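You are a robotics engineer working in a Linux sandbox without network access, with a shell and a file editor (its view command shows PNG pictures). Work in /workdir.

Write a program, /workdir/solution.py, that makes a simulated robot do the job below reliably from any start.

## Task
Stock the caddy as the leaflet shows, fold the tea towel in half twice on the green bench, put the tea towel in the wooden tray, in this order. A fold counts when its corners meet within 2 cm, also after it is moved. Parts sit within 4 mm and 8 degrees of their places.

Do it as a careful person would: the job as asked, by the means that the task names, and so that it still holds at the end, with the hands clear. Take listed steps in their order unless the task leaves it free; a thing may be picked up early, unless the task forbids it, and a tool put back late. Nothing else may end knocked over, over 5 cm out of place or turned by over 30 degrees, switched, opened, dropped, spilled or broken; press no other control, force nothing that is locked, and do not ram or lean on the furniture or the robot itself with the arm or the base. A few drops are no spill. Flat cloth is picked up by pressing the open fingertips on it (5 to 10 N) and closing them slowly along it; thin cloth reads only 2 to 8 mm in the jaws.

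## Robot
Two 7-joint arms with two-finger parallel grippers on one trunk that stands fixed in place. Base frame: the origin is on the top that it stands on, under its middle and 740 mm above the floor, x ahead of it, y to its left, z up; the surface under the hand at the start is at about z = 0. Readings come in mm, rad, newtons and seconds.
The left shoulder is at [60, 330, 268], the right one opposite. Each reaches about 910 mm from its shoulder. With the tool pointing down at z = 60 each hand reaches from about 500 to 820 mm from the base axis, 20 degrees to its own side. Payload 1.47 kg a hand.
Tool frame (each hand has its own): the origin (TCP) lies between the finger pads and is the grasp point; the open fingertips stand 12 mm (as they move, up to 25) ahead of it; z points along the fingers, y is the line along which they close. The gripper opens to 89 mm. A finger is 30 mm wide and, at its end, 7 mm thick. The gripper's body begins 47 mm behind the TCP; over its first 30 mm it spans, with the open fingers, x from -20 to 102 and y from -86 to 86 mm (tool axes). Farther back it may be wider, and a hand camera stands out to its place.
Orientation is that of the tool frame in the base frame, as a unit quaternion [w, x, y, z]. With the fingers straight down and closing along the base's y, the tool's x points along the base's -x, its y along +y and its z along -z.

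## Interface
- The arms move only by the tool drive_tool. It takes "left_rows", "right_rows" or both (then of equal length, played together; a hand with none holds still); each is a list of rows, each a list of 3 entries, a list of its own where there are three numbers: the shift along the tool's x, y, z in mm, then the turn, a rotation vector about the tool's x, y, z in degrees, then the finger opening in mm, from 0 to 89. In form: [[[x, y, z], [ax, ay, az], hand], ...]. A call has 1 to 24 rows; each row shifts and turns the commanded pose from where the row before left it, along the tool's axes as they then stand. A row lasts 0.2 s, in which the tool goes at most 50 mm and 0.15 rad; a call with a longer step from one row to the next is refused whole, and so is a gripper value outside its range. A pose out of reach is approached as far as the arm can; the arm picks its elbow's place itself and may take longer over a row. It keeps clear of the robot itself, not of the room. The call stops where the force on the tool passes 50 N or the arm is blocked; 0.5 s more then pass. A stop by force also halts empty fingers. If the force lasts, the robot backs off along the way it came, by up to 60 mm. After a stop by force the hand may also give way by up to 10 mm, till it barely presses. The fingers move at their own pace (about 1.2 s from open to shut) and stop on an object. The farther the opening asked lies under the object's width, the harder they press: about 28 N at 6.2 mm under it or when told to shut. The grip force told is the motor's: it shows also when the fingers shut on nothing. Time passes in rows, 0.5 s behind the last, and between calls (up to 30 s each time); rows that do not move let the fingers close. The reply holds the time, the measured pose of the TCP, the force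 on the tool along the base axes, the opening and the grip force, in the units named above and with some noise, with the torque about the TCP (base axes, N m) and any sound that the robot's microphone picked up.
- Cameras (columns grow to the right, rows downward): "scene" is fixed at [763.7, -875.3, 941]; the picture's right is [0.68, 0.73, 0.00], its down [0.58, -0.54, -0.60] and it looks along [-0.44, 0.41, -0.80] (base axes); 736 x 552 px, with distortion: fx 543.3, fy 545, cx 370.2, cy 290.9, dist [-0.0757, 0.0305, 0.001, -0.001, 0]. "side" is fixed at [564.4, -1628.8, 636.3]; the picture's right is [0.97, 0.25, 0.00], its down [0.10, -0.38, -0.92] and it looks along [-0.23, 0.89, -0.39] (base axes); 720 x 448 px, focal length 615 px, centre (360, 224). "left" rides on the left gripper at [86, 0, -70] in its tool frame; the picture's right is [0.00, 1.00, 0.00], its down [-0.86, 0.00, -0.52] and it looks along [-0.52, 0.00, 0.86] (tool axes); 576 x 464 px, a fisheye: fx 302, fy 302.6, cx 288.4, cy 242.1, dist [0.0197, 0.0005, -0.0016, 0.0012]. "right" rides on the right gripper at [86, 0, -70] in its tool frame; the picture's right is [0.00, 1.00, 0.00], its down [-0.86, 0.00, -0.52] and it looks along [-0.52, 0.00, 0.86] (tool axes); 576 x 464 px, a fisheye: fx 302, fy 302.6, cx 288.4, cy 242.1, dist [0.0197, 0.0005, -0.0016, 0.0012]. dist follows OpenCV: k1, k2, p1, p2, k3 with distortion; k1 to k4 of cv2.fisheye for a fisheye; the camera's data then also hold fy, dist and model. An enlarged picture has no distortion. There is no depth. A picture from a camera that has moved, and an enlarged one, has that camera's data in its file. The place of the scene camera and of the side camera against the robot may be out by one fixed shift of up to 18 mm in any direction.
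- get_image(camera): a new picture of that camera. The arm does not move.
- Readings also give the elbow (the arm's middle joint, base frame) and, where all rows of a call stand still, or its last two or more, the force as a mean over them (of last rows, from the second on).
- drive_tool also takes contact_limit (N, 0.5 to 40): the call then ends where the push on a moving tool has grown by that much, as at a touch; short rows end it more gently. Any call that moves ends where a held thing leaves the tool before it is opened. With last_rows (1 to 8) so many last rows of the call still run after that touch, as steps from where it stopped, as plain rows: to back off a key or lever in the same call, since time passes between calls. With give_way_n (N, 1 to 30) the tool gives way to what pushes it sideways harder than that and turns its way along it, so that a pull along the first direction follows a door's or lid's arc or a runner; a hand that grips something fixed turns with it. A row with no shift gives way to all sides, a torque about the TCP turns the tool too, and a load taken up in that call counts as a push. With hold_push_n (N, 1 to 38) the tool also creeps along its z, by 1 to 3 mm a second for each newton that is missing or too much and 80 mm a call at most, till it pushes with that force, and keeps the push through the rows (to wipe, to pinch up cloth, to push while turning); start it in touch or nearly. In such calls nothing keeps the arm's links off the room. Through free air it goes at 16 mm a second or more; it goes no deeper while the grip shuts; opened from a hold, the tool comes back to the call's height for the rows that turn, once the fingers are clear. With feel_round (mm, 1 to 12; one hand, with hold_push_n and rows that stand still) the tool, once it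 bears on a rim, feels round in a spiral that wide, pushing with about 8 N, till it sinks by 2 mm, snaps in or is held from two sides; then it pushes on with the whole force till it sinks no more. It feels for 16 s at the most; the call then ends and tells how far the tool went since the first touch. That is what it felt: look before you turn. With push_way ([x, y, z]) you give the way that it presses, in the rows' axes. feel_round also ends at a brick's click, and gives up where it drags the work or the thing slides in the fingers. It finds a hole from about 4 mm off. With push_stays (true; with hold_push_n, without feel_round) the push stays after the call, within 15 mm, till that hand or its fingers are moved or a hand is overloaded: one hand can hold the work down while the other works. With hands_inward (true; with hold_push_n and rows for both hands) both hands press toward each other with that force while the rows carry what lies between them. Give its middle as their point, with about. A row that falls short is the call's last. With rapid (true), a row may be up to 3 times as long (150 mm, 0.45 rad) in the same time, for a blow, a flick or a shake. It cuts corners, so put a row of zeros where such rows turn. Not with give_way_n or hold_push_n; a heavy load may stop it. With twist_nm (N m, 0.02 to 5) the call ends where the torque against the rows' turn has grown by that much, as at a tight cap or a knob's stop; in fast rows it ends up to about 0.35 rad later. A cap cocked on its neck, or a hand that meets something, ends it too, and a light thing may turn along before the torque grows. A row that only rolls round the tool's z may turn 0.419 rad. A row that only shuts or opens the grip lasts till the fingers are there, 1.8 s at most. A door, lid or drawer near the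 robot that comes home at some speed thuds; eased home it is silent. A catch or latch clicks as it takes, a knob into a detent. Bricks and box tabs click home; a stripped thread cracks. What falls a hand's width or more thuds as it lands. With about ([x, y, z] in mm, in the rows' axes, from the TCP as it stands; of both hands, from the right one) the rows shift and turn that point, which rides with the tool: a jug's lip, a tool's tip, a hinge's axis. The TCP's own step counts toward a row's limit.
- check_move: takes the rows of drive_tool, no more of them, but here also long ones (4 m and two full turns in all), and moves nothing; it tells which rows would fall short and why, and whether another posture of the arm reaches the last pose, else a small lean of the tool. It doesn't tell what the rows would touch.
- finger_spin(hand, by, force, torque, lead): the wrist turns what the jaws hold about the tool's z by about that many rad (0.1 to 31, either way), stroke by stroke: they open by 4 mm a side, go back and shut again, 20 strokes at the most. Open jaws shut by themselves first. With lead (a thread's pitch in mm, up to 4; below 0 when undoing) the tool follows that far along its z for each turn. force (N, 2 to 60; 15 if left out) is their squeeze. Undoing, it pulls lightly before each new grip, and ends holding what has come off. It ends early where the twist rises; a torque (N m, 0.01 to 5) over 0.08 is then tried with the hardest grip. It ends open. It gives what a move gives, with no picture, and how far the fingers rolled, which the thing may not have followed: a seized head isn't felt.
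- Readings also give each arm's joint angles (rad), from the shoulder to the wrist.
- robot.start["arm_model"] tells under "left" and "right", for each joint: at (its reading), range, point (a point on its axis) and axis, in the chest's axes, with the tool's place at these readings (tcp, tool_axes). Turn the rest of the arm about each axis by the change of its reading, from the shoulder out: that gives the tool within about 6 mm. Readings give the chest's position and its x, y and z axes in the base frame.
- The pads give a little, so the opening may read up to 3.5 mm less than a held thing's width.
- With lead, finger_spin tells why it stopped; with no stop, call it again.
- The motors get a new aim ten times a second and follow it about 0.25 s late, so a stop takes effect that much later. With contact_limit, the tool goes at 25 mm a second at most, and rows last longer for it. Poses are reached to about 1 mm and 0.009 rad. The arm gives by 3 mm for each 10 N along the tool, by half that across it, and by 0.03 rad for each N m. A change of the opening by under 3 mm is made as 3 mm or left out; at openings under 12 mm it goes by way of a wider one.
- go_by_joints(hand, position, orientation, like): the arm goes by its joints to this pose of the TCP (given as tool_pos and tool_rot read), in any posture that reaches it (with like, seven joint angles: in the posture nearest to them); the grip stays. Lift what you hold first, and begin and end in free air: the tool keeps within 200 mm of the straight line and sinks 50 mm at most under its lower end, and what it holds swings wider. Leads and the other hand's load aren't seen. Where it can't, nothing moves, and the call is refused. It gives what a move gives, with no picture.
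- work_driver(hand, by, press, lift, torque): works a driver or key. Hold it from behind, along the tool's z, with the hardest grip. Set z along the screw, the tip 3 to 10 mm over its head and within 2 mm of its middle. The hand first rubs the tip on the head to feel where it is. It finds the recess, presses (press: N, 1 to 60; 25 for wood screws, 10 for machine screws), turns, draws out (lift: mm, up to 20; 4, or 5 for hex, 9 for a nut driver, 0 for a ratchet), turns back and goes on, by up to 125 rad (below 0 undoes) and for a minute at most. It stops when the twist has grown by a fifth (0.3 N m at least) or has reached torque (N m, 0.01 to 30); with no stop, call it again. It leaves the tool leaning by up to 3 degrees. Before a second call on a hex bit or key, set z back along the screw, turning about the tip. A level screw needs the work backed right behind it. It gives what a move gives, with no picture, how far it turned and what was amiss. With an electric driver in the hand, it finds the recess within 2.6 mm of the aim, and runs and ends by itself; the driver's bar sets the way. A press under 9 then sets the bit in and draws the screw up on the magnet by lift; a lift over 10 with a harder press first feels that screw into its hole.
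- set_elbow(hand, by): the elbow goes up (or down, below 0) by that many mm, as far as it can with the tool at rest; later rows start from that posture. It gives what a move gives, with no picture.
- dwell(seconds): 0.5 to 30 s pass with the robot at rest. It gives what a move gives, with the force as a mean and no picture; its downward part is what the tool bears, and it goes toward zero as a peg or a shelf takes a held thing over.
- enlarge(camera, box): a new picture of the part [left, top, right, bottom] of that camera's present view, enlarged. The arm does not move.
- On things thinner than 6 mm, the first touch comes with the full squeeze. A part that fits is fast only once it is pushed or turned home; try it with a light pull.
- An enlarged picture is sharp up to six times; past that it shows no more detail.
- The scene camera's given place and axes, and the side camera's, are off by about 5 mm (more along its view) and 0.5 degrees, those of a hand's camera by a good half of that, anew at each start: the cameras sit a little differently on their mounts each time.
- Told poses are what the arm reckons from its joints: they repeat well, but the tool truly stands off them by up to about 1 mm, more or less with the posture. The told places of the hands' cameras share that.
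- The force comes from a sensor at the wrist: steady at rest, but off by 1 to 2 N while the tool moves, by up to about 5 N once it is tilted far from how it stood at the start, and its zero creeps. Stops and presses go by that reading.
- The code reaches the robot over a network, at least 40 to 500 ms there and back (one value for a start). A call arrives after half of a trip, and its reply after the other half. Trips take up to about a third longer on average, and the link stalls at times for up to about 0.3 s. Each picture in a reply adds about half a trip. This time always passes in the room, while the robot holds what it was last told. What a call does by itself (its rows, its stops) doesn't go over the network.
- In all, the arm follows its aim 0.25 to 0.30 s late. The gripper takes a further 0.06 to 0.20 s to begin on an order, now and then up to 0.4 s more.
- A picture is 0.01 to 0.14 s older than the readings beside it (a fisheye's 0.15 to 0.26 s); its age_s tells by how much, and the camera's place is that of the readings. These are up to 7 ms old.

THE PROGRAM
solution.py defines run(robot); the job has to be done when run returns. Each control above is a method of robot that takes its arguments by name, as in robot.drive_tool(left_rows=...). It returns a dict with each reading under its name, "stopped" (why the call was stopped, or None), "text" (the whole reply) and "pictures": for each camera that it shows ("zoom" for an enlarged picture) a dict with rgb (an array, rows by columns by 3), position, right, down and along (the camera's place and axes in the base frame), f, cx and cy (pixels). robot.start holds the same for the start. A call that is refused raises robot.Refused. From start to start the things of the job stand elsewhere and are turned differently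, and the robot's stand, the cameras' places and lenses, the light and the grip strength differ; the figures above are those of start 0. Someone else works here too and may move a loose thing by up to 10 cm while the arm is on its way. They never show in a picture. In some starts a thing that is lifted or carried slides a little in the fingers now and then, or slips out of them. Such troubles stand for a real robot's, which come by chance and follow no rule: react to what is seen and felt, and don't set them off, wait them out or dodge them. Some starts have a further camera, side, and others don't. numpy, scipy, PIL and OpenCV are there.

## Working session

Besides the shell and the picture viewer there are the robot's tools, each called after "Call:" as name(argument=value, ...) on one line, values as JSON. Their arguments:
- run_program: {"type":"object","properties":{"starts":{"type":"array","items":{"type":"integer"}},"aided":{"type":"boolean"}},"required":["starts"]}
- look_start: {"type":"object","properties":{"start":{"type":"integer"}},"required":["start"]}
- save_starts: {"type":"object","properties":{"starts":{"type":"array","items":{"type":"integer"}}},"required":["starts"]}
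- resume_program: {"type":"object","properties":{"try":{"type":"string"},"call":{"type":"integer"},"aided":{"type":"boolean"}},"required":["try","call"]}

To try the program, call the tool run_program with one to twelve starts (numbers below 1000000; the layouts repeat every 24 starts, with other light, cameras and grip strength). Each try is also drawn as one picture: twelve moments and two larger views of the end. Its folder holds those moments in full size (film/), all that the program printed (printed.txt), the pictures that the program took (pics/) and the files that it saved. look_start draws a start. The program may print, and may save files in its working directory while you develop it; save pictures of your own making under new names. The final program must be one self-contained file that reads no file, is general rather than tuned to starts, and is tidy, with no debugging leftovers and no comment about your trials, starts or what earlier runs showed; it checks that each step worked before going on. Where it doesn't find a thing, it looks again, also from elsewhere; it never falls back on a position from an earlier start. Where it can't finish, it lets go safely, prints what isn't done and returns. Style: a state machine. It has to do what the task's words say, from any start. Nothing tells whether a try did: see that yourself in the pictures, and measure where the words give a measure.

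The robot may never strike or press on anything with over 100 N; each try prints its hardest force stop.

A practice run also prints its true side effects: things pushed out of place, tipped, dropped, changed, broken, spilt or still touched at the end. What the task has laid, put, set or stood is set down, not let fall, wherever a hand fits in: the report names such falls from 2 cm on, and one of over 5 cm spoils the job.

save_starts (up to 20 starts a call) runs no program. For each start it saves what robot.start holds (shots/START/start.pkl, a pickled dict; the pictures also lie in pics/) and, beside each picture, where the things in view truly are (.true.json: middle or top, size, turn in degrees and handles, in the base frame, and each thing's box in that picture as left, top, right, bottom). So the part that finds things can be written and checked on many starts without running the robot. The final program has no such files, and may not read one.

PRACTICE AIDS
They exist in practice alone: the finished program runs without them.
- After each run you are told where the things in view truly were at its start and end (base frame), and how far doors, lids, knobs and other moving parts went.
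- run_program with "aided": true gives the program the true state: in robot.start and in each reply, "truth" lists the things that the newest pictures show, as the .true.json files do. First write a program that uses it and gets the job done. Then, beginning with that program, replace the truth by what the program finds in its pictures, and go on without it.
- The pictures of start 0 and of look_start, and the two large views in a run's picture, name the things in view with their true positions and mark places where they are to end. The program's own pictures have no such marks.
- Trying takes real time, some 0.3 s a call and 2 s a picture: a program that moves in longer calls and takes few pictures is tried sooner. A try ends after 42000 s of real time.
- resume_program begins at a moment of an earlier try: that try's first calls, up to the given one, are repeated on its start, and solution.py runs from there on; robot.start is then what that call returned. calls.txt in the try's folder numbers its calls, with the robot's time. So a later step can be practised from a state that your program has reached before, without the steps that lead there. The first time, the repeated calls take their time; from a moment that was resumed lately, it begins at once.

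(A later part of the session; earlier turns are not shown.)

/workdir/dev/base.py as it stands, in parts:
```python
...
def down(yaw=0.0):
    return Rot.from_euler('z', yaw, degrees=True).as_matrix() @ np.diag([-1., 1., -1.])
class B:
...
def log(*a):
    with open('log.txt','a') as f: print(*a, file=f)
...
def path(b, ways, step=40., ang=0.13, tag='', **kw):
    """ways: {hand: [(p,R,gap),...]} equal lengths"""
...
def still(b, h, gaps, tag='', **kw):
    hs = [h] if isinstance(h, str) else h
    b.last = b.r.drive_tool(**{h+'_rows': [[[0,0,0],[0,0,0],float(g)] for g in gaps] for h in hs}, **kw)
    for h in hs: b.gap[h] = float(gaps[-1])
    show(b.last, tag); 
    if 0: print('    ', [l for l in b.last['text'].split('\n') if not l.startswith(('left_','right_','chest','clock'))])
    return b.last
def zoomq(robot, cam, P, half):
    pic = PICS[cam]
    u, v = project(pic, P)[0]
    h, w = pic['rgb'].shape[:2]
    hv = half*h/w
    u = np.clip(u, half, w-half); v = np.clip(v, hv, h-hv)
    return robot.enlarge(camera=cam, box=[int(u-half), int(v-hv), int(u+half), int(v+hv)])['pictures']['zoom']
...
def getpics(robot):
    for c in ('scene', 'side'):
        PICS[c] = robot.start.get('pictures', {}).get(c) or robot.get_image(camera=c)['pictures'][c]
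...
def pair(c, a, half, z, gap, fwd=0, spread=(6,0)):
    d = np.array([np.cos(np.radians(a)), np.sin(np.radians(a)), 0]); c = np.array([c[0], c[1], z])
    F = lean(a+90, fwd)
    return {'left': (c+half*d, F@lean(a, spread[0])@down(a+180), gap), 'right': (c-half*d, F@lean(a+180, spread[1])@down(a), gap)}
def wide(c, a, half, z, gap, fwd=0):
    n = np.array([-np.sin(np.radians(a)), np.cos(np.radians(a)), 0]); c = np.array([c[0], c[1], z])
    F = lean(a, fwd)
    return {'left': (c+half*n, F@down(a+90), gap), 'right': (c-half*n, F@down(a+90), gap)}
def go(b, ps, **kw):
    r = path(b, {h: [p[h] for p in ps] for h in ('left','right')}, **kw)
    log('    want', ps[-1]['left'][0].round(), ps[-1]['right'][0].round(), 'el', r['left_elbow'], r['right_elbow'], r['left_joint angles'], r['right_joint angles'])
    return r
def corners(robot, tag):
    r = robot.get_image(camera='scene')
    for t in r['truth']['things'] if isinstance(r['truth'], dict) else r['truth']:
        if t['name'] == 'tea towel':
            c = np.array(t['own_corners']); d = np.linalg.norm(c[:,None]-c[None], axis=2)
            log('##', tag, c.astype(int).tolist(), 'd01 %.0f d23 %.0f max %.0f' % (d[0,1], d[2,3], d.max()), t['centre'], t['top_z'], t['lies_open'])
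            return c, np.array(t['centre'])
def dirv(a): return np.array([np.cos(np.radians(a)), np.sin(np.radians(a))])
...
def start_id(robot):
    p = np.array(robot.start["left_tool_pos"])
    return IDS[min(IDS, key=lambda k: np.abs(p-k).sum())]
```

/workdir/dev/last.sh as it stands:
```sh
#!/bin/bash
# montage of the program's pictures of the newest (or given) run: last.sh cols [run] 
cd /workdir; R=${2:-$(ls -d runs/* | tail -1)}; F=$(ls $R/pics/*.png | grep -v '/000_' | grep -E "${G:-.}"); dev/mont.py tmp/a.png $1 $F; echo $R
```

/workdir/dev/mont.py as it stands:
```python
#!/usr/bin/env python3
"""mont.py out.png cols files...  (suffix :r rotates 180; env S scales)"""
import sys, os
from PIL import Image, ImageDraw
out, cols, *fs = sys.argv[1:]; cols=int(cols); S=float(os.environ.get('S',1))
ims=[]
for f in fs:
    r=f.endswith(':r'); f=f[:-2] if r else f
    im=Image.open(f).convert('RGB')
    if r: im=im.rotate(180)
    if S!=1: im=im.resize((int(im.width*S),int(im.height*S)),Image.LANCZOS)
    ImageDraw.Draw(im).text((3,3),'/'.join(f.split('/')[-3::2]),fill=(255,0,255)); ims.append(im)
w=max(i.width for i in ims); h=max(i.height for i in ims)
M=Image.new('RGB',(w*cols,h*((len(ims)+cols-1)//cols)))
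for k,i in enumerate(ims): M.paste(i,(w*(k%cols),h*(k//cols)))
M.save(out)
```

Call:
run_program(starts=[2,4,8,14,15,16], aided=true)

```text
start 2: the program ran to its end; ended at 76 s after 36 calls; force stops 0; side effects: none; picture: runs/008_start2/film.png
truly, at the start (base frame, mm): paint caddy middle [162.0, -681.0, 23.0], turned 90.0 degrees; rinsing beaker middle [330.0, -733.0, 35.0], turned 93.0 degrees; purple paint bottle middle [425.0, -835.0, 50.0], turned 171.0 degrees; orange paint bottle middle [474.0, -712.0, 50.0], turned -174.0 degrees; black paint bottle middle [265.0, -722.0, 50.0], turned -157.0 degrees; stubby brush middle [402.0, -619.0, 22.0], turned 110.0 degrees; stubby brush middle [388.0, -580.0, 22.0], turned 110.0 degrees; stubby brush middle [374.0, -540.0, 22.0], turned 110.0 degrees; tea towel middle [300.0, -306.0, 1.0], its own corners [[449.0, -121.0, 1.0], [166.0, -119.0, 1.0], [157.0, -482.0, 1.0], [440.0, -485.0, 1.0]], 100% lying open; green bench top [170.0, -280.0, 0.0], turned 90.0 degrees; towel tray top [320.0, 10.0, 5.0], turned 90.0 degrees; leaflet middle [-25.0, -631.0, 133.0], turned 86.0 degrees; wooden tray middle [320.0, 10.0, 15.0], turned 90.0 degrees; brush rest middle [397.0, -577.0, 12.0], turned 110.0 degrees
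truly, at the end (base frame, mm): paint caddy middle [162.0, -681.0, 23.0], turned 90.0 degrees; rinsing beaker middle [330.0, -733.0, 35.0], turned 93.0 degrees; purple paint bottle middle [425.0, -835.0, 50.0], turned 171.0 degrees; orange paint bottle middle [474.0, -712.0, 50.0], turned -174.0 degrees; black paint bottle middle [265.0, -722.0, 50.0], turned -157.0 degrees; stubby brush middle [402.0, -619.0, 22.0], turned 110.0 degrees; stubby brush middle [388.0, -580.0, 22.0], turned 110.0 degrees; stubby brush middle [374.0, -540.0, 22.0], turned 110.0 degrees; tea towel middle [261.0, -328.0, 10.0], its own corners [[186.0, -158.0, 1.0], [173.0, -175.0, 1.0], [360.0, -471.0, 1.0], [359.0, -462.0, 1.0]], 36% lying open; green bench top [170.0, -280.0, 0.0], turned 90.0 degrees; towel tray top [320.0, 10.0, 5.0], turned 90.0 degrees; wooden tray middle [320.0, 10.0, 15.0], turned 90.0 degrees

start 4: the program ran to its end; ended at 80 s after 36 calls; force stops 0; side effects: none; picture: runs/008_start4/film.png
truly, at the start (base frame, mm): paint caddy middle [155.0, -664.0, 23.0], turned 78.0 degrees; rinsing beaker middle [307.0, -774.0, 35.0], turned 100.0 degrees; purple paint bottle middle [331.0, -856.0, 50.0], turned -142.0 degrees; orange paint bottle middle [398.0, -725.0, 50.0], turned -159.0 degrees; black paint bottle middle [317.0, -693.0, 50.0], turned 168.0 degrees; stubby brush middle [431.0, -611.0, 22.0], turned 112.0 degrees; stubby brush middle [416.0, -572.0, 22.0], turned 112.0 degrees; stubby brush middle [401.0, -533.0, 22.0], turned 112.0 degrees; tea towel middle [300.0, -306.0, 1.0], its own corners [[449.0, -121.0, 1.0], [166.0, -119.0, 1.0], [157.0, -482.0, 1.0], [441.0, -484.0, 1.0]], 100% lying open; green bench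 top [170.0, -280.0, 0.0], turned 90.0 degrees; towel tray top [320.0, 10.0, 5.0], turned 90.0 degrees; leaflet middle [-37.0, -630.0, 133.0], turned 90.0 degrees; wooden tray middle [320.0, 10.0, 15.0], turned 90.0 degrees
truly, at the end (base frame, mm): paint caddy middle [155.0, -664.0, 23.0], turned 78.0 degrees; rinsing beaker middle [307.0, -774.0, 35.0], turned 100.0 degrees; purple paint bottle middle [331.0, -856.0, 50.0], turned -142.0 degrees; orange paint bottle middle [398.0, -725.0, 50.0], turned -159.0 degrees; black paint bottle middle [317.0, -693.0, 50.0], turned 168.0 degrees; stubby brush middle [431.0, -611.0, 22.0], turned 112.0 degrees; stubby brush middle [416.0, -572.0, 22.0], turned 112.0 degrees; stubby brush middle [401.0, -533.0, 22.0], turned 112.0 degrees; tea towel middle [312.0, 10.0, 14.0], its own corners [[432.0, 25.0, 34.0], [388.0, -79.0, 23.0], [396.0, -60.0, 6.0], [410.0, 48.0, 13.0]], 32% lying open; green bench top [170.0, -280.0, 0.0], turned 90.0 degrees; towel tray top [320.0, 10.0, 5.0], turned 90.0 degrees; wooden tray middle [320.0, 10.0, 15.0], turned 90.0 degrees; brush rest middle [426.0, -569.0, 12.0], turned 112.0 degrees

start 8: the program ran to its end; ended at 92 s after 36 calls; force stops 0; side effects: pressed on wally+ with the arm or base; picture: runs/008_start8/film.png
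truly, at the start (base frame, mm): paint caddy middle [135.0, -666.0, 23.0], turned 89.0 degrees; rinsing beaker middle [273.0, -841.0, 35.0], turned 100.0 degrees; purple paint bottle middle [371.0, -847.0, 50.0], turned -162.0 degrees; orange paint bottle middle [477.0, -713.0, 50.0], turned -169.0 degrees; black paint bottle middle [267.0, -733.0, 50.0], turned -160.0 degrees; stubby brush middle [357.0, -630.0, 22.0], turned 94.0 degrees; stubby brush middle [354.0, -589.0, 22.0], turned 94.0 degrees; stubby brush middle [352.0, -547.0, 22.0], turned 94.0 degrees; tea towel middle [300.0, -306.0, 1.0], its own corners [[449.0, -121.0, 1.0], [166.0, -119.0, 1.0], [157.0, -482.0, 1.0], [440.0, -485.0, 1.0]], 100% lying open; green bench top [170.0, -280.0, 0.0], turned 90.0 degrees; towel tray top [320.0, 10.0, 5.0], turned 90.0 degrees; leaflet middle [-57.0, -667.0, 133.0], turned 88.0 degrees; wooden tray middle [320.0, 10.0, 15.0], turned 90.0 degrees
truly, at the end (base frame, mm): paint caddy middle [135.0, -666.0, 23.0], turned 89.0 degrees; rinsing beaker middle [273.0, -841.0, 35.0], turned 100.0 degrees; purple paint bottle middle [371.0, -847.0, 50.0], turned -162.0 degrees; orange paint bottle middle [477.0, -713.0, 50.0], turned -169.0 degrees; black paint bottle middle [267.0, -733.0, 50.0], turned -160.0 degrees; stubby brush middle [357.0, -630.0, 22.0], turned 94.0 degrees; stubby brush middle [354.0, -589.0, 22.0], turned 94.0 degrees; stubby brush middle [352.0, -547.0, 22.0], turned 94.0 degrees; tea towel middle [256.0, -330.0, 6.0], its own corners [[190.0, -150.0, 1.0], [175.0, -172.0, 1.0], [360.0, -477.0, 1.0], [366.0, -461.0, 4.0]], 39% lying open; green bench top [170.0, -280.0, 0.0], turned 90.0 degrees; towel tray top [320.0, 10.0, 5.0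], turned 90.0 degrees; wooden tray middle [320.0, 10.0, 15.0], turned 90.0 degrees

start 14: the program ran to its end; ended at 80 s after 36 calls; force stops 0; side effects: none; picture: runs/008_start14/film.png
truly, at the start (base frame, mm): paint caddy middle [169.0, -638.0, 23.0], turned 72.0 degrees; rinsing beaker middle [205.0, -842.0, 35.0], turned 52.0 degrees; purple paint bottle middle [400.0, -802.0, 50.0], turned 161.0 degrees; orange paint bottle middle [447.0, -728.0, 50.0], turned -178.0 degrees; black paint bottle middle [311.0, -707.0, 50.0], turned 155.0 degrees; stubby brush middle [382.0, -618.0, 22.0], turned 68.0 degrees; stubby brush middle [398.0, -579.0, 22.0], turned 68.0 degrees; stubby brush middle [414.0, -540.0, 22.0], turned 68.0 degrees; tea towel middle [300.0, -306.0, 1.0], its own corners [[449.0, -121.0, 1.0], [166.0, -119.0, 1.0], [157.0, -482.0, 1.0], [441.0, -484.0, 1.0]], 100% lying open; green bench top [170.0, -280.0, 0.0], turned 90.0 degrees; towel tray top [320.0, 10.0, 5.0], turned 90.0 degrees; leaflet middle [-52.0, -625.0, 133.0], turned 90.0 degrees; wooden tray middle [320.0, 10.0, 15.0], turned 90.0 degrees
truly, at the end (base frame, mm): paint caddy middle [169.0, -638.0, 23.0], turned 72.0 degrees; rinsing beaker middle [205.0, -842.0, 35.0], turned 52.0 degrees; purple paint bottle middle [400.0, -802.0, 50.0], turned 161.0 degrees; orange paint bottle middle [447.0, -728.0, 50.0], turned -178.0 degrees; black paint bottle middle [311.0, -707.0, 50.0], turned 155.0 degrees; stubby brush middle [382.0, -618.0, 22.0], turned 68.0 degrees; stubby brush middle [398.0, -579.0, 22.0], turned 68.0 degrees; stubby brush middle [414.0, -540.0, 22.0], turned 68.0 degrees; tea towel middle [304.0, 7.0, 14.0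], its own corners [[364.0, -56.0, 6.0], [360.0, -65.0, 7.0], [376.0, -75.0, 7.0], [373.0, -74.0, 6.0]], 26% lying open; green bench top [170.0, -280.0, 0.0], turned 90.0 degrees; towel tray top [320.0, 10.0, 5.0], turned 90.0 degrees; wooden tray middle [320.0, 10.0, 15.0], turned 90.0 degrees

start 15: the program ran to its end; ended at 85 s after 36 calls; force stops 0; side effects: none; picture: runs/008_start15/film.png
truly, at the start (base frame, mm): paint caddy middle [171.0, -685.0, 23.0], turned 103.0 degrees; rinsing beaker middle [465.0, -712.0, 35.0], turned 69.0 degrees; purple paint bottle middle [351.0, -866.0, 50.0], turned 149.0 degrees; orange paint bottle middle [395.0, -726.0, 50.0], turned -175.0 degrees; black paint bottle middle [326.0, -681.0, 50.0], turned 170.0 degrees; stubby brush middle [392.0, -627.0, 22.0], turned 97.0 degrees; stubby brush middle [387.0, -585.0, 22.0], turned 97.0 degrees; stubby brush middle [382.0, -544.0, 22.0], turned 97.0 degrees; tea towel middle [300.0, -306.0, 1.0], its own corners [[449.0, -121.0, 1.0], [166.0, -119.0, 1.0], [157.0, -482.0, 1.0], [440.0, -485.0, 1.0]], 100% lying open; green bench top [170.0, -280.0, 0.0], turned 90.0 degrees; towel tray top [320.0, 10.0, 5.0], turned 90.0 degrees; wooden tray middle [320.0, 10.0, 15.0], turned 90.0 degrees; leaflet middle [-29.0, -668.0, 133.0], turned 89.0 degrees
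truly, at the end (base frame, mm): paint caddy middle [171.0, -685.0, 23.0], turned 103.0 degrees; rinsing beaker middle [465.0, -712.0, 35.0], turned 69.0 degrees; purple paint bottle middle [351.0, -866.0, 50.0], turned 149.0 degrees; orange paint bottle middle [395.0, -726.0, 50.0], turned -175.0 degrees; black paint bottle middle [326.0, -681.0, 50.0], turned 170.0 degrees; stubby brush middle [392.0, -627.0, 22.0], turned 97.0 degrees; stubby brush middle [387.0, -585.0, 22.0], turned 97.0 degrees; stubby brush middle [382.0, -544.0, 22.0], turned 97.0 degrees; tea towel middle [261.0, -337.0, 9.0], its own corners [[179.0, -167.0, 3.0], [176.0, -178.0, 1.0], [364.0, -479.0, 1.0], [364.0, -466.0, 1.0]], 37% lying open; green bench top [170.0, -280.0, 0.0], turned 90.0 degrees; towel tray top [320.0, 10.0, 5.0], turned 90.0 degrees; wooden tray middle [320.0, 10.0, 15.0], turned 90.0 degrees

start 16: the program ran to its end; ended at 87 s after 36 calls; force stops 0; side effects: none; picture: runs/008_start16/film.png
truly, at the start (base frame, mm): paint caddy middle [212.0, -659.0, 23.0], turned 92.0 degrees; rinsing beaker middle [323.0, -823.0, 35.0], turned 84.0 degrees; purple paint bottle middle [414.0, -818.0, 50.0], turned -161.0 degrees; orange paint bottle middle [439.0, -722.0, 50.0], turned 141.0 degrees; black paint bottle middle [322.0, -684.0, 50.0], turned 158.0 degrees; stubby brush middle [394.0, -626.0, 22.0], turned 101.0 degrees; stubby brush middle [386.0, -585.0, 22.0], turned 101.0 degrees; stubby brush middle [377.0, -544.0, 22.0], turned 101.0 degrees; tea towel middle [300.0, -306.0, 1.0], its own corners [[449.0, -121.0, 1.0], [166.0, -119.0, 1.0], [157.0, -482.0, 1.0], [440.0, -485.0, 1.0]], 100% lying open; green bench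 top [170.0, -280.0, 0.0], turned 90.0 degrees; towel tray top [320.0, 10.0, 5.0], turned 90.0 degrees; leaflet middle [7.0, -716.0, 133.0], turned 81.0 degrees; wooden tray middle [320.0, 10.0, 15.0], turned 90.0 degrees; brush rest middle [396.0, -583.0, 12.0], turned 101.0 degrees
truly, at the end (base frame, mm): paint caddy middle [212.0, -659.0, 23.0], turned 92.0 degrees; rinsing beaker middle [323.0, -823.0, 35.0], turned 84.0 degrees; purple paint bottle middle [414.0, -818.0, 50.0], turned -161.0 degrees; orange paint bottle middle [439.0, -722.0, 50.0], turned 141.0 degrees; black paint bottle middle [322.0, -684.0, 50.0], turned 158.0 degrees; stubby brush middle [394.0, -626.0, 22.0], turned 101.0 degrees; stubby brush middle [386.0, -585.0, 22.0], turned 101.0 degrees; stubby brush middle [377.0, -544.0, 22.0], turned 101.0 degrees; tea towel middle [323.0, 14.0, 17.0], its own corners [[422.0, -19.0, 6.0], [391.0, -29.0, 6.0], [394.0, -75.0, 6.0], [421.0, 67.0, 12.0]], 28% lying open; green bench top [170.0, -280.0, 0.0], turned 90.0 degrees; towel tray top [320.0, 12.0, 5.0], turned 90.0 degrees; wooden tray middle [320.0, 12.0, 15.0], turned 90.0 degrees
```

```bash
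cd /workdir; for r in $(ls -d runs/008*); do echo $r; grep -E '^##' $(find $r -name log.txt) | sed -E 's/ None l: .*\] gap ([0-9.]+) .* r: .* gap ([0-9.]+) .*/ gaps \1 \2/' | cut -c1-170; done
```

```text
runs/008_start14
## variant ('B', 70, 10, 58, 'on', 70)
## fold1 [[177, -176, 1], [180, -189, 2], [385, -485, 1], [380, -475, 1]] d01 13 d23 11 max 372 [338.0, -298.0, 2.0] 18.0 0.53
## C [ 335.11826763 -293.79747363] 34.43898930880361
## pinch 39.3 gaps 8.0 3.8
## fold2 [[454, -246, 1], [450, -250, 2], [472, -262, 1], [468, -263, 1]] d01 6 d23 4 max 25 [384.0, -186.0, 7.0] 30.0 0.28
## C [ 332. -186.]
## pinch 63.9 gaps 4.5 11.5
## tray [[364, -56, 6], [360, -65, 7], [376, -75, 7], [373, -74, 6]] d01 10 d23 3 max 22 [304.0, 7.0, 14.0] 34.0 0.26
runs/008_start15
## variant ('A', 70, 14, 52, 'on', 50)
## fold1 [[179, -167, 3], [176, -178, 1], [364, -479, 1], [364, -466, 1]] d01 12 d23 13 max 363 [261.0, -337.0, 9.0] 34.0 0.37
## C [ 257.21622416 -330.91349731] 31.867839215404032
## pinch 41.3 gaps 0.0 0.0
## fold2 [[179, -167, 3], [176, -178, 1], [364, -479, 1], [364, -466, 1]] d01 12 d23 13 max 363 [261.0, -337.0, 9.0] 34.0 0.37
## C [ 131.75 -337.  ]
## pinch 67.0 gaps 0.0 0.0
## tray [[179, -167, 3], [176, -178, 1], [364, -479, 1], [364, -466, 1]] d01 12 d23 13 max 363 [261.0, -337.0, 9.0] 34.0 0.37
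runs/008_start16
## variant ('B', 60, 14, 62, 'on', 60)
## fold1 [[174, -173, 1], [178, -188, 2], [385, -480, 2], [380, -472, 1]] d01 16 d23 9 max 373 [336.0, -294.0, 2.0] 18.0 0.53
## C [ 333.46090603 -290.36657497] 34.94644919844292
## pinch 37.9 gaps 2.8 11.5
## fold2 [[495, -199, 1], [448, -245, 1], [490, -244, 1], [486, -101, 7]] d01 66 d23 143 max 149 [393.0, -161.0, 11.0] 44.0 0.31
## C [ 345.75 -161.  ]
## pinch 69.4 gaps 2.3 10.3
## tray [[422, -19, 6], [391, -29, 6], [394, -75, 6], [421, 67, 12]] d01 33 d23 145 max 145 [323.0, 14.0, 17.0] 48.0 0.28
runs/008_start2
## variant ('A', 60, 10, 58, 'on', 60)
## fold1 [[186, -158, 1], [173, -175, 1], [360, -471, 1], [359, -462, 1]] d01 21 d23 9 max 358 [261.0, -328.0, 10.0] 31.0 0.36
## C [ 258.17647059 -323.29411765] 30.963756532073518
## pinch 34.7 gaps 0.0 0.0
## fold2 [[186, -158, 1], [173, -175, 1], [360, -471, 1], [359, -462, 1]] d01 21 d23 9 max 358 [261.0, -328.0, 10.0] 31.0 0.36
## C [ 135.5 -328. ]
## pinch 60.5 gaps 0.0 0.0
## tray [[186, -158, 1], [173, -175, 1], [360, -471, 1], [359, -462, 1]] d01 21 d23 9 max 358 [261.0, -328.0, 10.0] 31.0 0.36
runs/008_start4
## variant ('B', 60, 10, 58, 'off', 60)
## fold1 [[182, -164, 1], [180, -181, 1], [383, -479, 2], [378, -470, 1]] d01 17 d23 10 max 374 [337.0, -292.0, 3.0] 18.0 0.53
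## C [ 334.39763739 -288.06058391] 33.44859249032653
## pinch 40.9 gaps 3.1 11.2
## fold2 [[510, -143, 1], [423, -265, 3], [490, -241, 1], [515, -143, 2]] d01 150 d23 101 max 153 [391.0, -169.0, 9.0] 32.0 0.32
## C [ 324.5 -169. ]
## pinch 62.7 stopped in row 6 (left hand): the held thing left the tool; the commanded pose is now the measured one l: [325.0, -114.2, 25.4] F[0.3, 0.4, 0.1] gap 45.6 0.
## tray [[432, 25, 34], [388, -79, 23], [396, -60, 6], [410, 48, 13]] d01 113 d23 109 max 129 [312.0, 10.0, 14.0] 54.0 0.32
runs/008_start8
## variant ('A', 50, 10, 58, 'off', 70)
## fold1 [[190, -150, 1], [175, -172, 1], [360, -477, 1], [366, -461, 4]] d01 27 d23 17 max 369 [256.0, -330.0, 6.0] 21.0 0.39
## C [ 253.73869113 -326.1413677 ] 30.371964337369604
## pinch 47.1 gaps 0.0 0.0
## fold2 [[190, -150, 1], [175, -172, 1], [360, -477, 1], [366, -461, 4]] d01 27 d23 17 max 369 [256.0, -330.0, 6.0] 21.0 0.39
## C [ 117.75 -330.  ]
## pinch 74.8 gaps 0.0 0.0
## tray [[190, -150, 1], [175, -172, 1], [360, -477, 1], [366, -461, 4]] d01 27 d23 17 max 369 [256.0, -330.0, 6.0] 21.0 0.39
```

```bash
cd /workdir
sed -n 8,14p runs/008_start8/log.txt | cut -c1-330;  grep -h stopped runs/008_start{14,16,4}/log.txt | cut -c1-160; S=0.75 G='zoom|right' dev/last.sh 3 runs/008_start14
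```

```text
 26.9 None l: [189.2, -195.1, 175.7] F[0.1, 0.0, -0.2] gap 2.4 28.2 r: [356.1, -473.2, 175.8] F[-0.6, 0.2, -0.6] gap 2.4 24.7
    want [ 174. -206.  180.] [ 362. -475.  180.] el [101.9, 203.9, 534.0] [5.0, -284.9, 557.1] [1.192, 0.286, 0.152, 1.834, -0.044, 1.028, 0.321] [-0.586, -0.415, 0.126, 2.597, 0.07, 0.967, 0.513]
 27.9 None l: [189.5, -194.8, 172.4] F[0.5, -0.6, 0.1] gap 2.4 28.2 r: [360.7, -471.8, 167.1] F[-0.5, 0.6, -0.4] gap 2.4 25.7
    want [ 292. -124.   34.] [ 479. -391.   34.] el [102.1, 202.8, 533.9] [11.1, -289.0, 558.9] [1.192, 0.29, 0.15, 1.84, -0.045, 1.019, 0.328] [-0.579, -0.391, 0.136, 2.606, 0.065, 0.929, 0.511]
 30.4 None l: [189.3, -194.6, 172.0] F[0.2, 0.2, 0.2] gap 30.0 0.1 r: [360.8, -472.0, 167.3] F[0.0, 0.0, -0.1] gap 30.0 0.1
 32.9 None l: [303.4, -116.2, 201.1] F[0.1, 0.3, -0.2] gap 50.0 0.1 r: [491.2, -382.6, 199.7] F[0.0, 0.0, -0.2] gap 50.0 0.2
    want [ 304. -116.  200.] [ 491. -383.  200.] el [109.0, 249.0, 550.0] [87.9, -322.9, 564.1] [0.972, 0.147, 0.106, 1.944, -0.024, 1.044, 0.134] [-0.511, -0.093, 0.384, 2.22, 0.035, 1.005, 0.806]
## pinch 62.7 stopped in row 6 (left hand): the held thing left the tool; the commanded pose is now the measured one l: [325.0, -114.2, 25.4] F[0.3, 0.4, 0.1] g
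runs/008_start14
```

View /workdir/tmp/a.png

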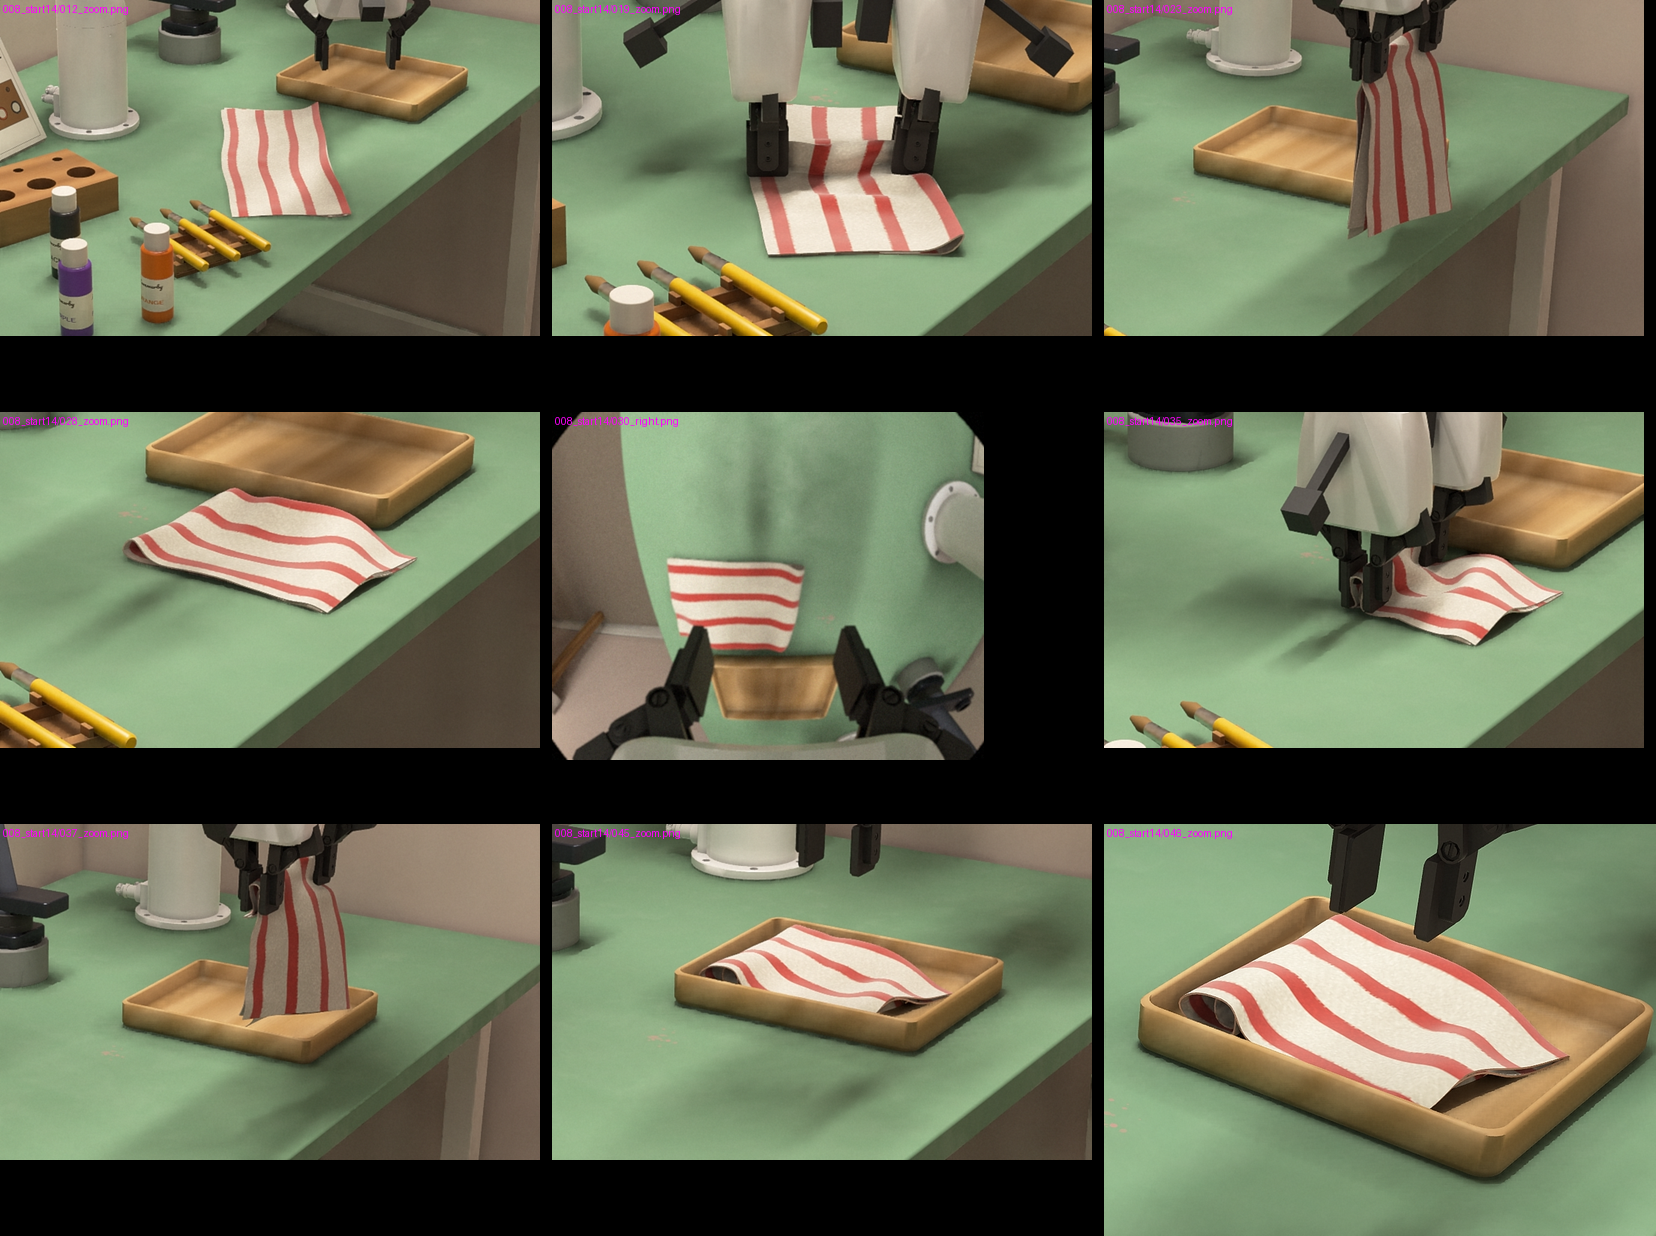

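```bash
cd /workdir
cat > dev/exp4.py <<'EOF'
def rel(c, C, a):
    d, n = dirv(a), dirv(a+90)
    log('##    rel', [(int(round((p[:2]-C)@d)), int(round((p[:2]-C)@n)), int(p[2])) for p in c])
def run(robot):
    b = B(robot); getpics(robot)
    T = [(70,10,'on',70),(70,6,'on',70),(70,15,'on',70),(80,10,'on',80),(80,6,'off',80),(80,15,'on',80),(88,10,'on',88),(88,6,'off',70),(88,15,'off',88),(70,10,'off',60),(80,10,'off',70),(88,10,'off',80)]
    V = T[[0,1,2,4,6,7,8,12,13,14,16,18].index(start_id(robot))]
    g2, push, mode, g3 = V; half = 57
    log('## variant', V)
    g1 = 50; C0 = np.array([302,-303.]); a0 = -1.0; both = ['left','right']
    path(b, {'right': [([300,-650,300], down(0), g1), ([330,-550,200], down(60), g1)], 'left': [([420,-100,250], down(0), g1), ([400,-120,200], down(80), g1)]})
    go(b, [wide(C0,a0,162,130,g1), wide(C0,a0,162,33,g1)])
    go(b, [wide(C0,a0,162,25,g1)], step=4)
    still(b, both, [g1]*3+list(np.linspace(g1,0,8))+[0]*2, hold_push_n=8, tag='pinch')
    a = 27; C = np.array([344,-291.]); d = dirv(a)
    go(b, [wide(C0,a0,163,60,0), wide(C0+[-5,0],5,164,180,0), wide(C-75*d+[0,6],a-2,164,180,0)], step=18)
    go(b, [wide(C-68*d+[0,4],a-1,164,150,0), wide(C-8*d,a,164,92,0,10), wide(C+56*d,a,163,34,0,20)], step=12)
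    still(b, both, [10,20,30])
    go(b, [wide(C+80*d,a,163,90,30,20), wide(C+70*d,a,163,200,g2,0)])
    c, m = corners(robot, 'fold1')
    e = (c[0]+c[1]-c[2]-c[3])[:2]; a = np.degrees(np.arctan2(e[1], e[0]))-90; d = dirv(a)
    C = c[:,:2].mean(0); C = C + d*((m[:2]-C)@d)
    log('## C', C.round(), round(a,1)); rel(c, C, a)
    go(b, [pair(C+[40,0],a+20,120,200,g2), pair(C,a,half,130,g2), pair(C,a,half,40,g2)])
    go(b, [pair(C,a,half,26-(g2-40)*.2,g2)], step=5)
    still(b, both, [g2]*3+list(np.linspace(g2,0,10))+[0]*2, hold_push_n=push, tag='## pinch')
    zoomq(robot,'side',[*C,20],70)
    rel(corners(robot, 'pinched')[0], C, a)
    go(b, [pair(C,a,half,60,0), pair(C+[40,20],a+10,half+2,225,0)], step=18)
    go(b, [pair([490,-190],90,half+2,225,0)], step=20, ang=.08, tag='## hang')
    zoomq(robot,'side',[490,-190,110],90)
    corners(robot, 'hang')
    go(b, [pair([478,-185],90,half+2,190,0), pair([400,-185],90,half+2,115,0,5), pair([318,-185],90,half+1,38,0,12)], step=12)
    still(b, both, [12,24,36])
    go(b, [pair([305,-185],90,half+1,75,36,12), pair([330,-185],90,half+40,200,g3)])
    zoomq(robot,'side',[400,-185,0],70)
    c, m = corners(robot, 'fold2')
    x0 = c[:,0].mean()-172
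    C = np.array([x0+(g3/2+10 if mode == 'on' else g3/2-10), m[1]])
    go(b, [pair(C,90,half,130,g3), pair(C,90,half,50,g3)])
    go(b, [pair(C,90,half,28-(g3-40)*.2,g3)], step=5)
    zoomq(robot,'side',[*C,20],70)
    still(b, both, [g3]*3+list(np.linspace(g3,0,10))+[0]*2, hold_push_n=push, tag='## pinch')
    zoomq(robot,'side',[*C,20],70)
    corners(robot, 'pinched')
    go(b, [pair(C+[10,0],90,half,60,0), pair(C+[100,0],90,half+1,190,0), pair(C+[120,0],90,half+1,245,0)], step=18)
    go(b, [pair([412,10],90,half+1,245,0)], step=20, tag='## hang')
    corners(robot, 'hang')
    L = 135 if mode == 'on' else 160
    go(b, [pair([412,10],90,half+1,L+42,0), pair([400,10],90,half+1,L+20,0), pair([410-L+8,10],90,half,44,0,10)], step=12)
    still(b, both, [12,24,36])
    go(b, [pair([410-L,10],90,half,80,36,10), pair([430,-60],90,half+60,200,36)])
    corners(robot, 'tray')
    zoomq(robot,'scene',[320,10,20],70)
EOF
cat dev/base.py dev/exp4.py > solution.py; cat > dev/logs.sh <<'EOF'
#!/bin/bash
cd /workdir; for r in $(ls -dv runs/$1*); do echo -n "${r#runs/} "; grep -E '^##' $r/log.txt | sed -E 's/^## //; s/ [0-9.]+ None l: .*\] gap ([0-9.]+) ([0-9.]+) r: .* gap ([0-9.]+) (.*)/ gaps \1(\2) \3(\4)/; s/, /,/g; s/ \[[-0-9.,]+\] ([0-9.]+) [0-9.]+$/ top \1/' | grep -vE "${X:-^$}" | cut -c1-150; done
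EOF
chmod +x dev/logs.sh
```

```text
(no output)
```

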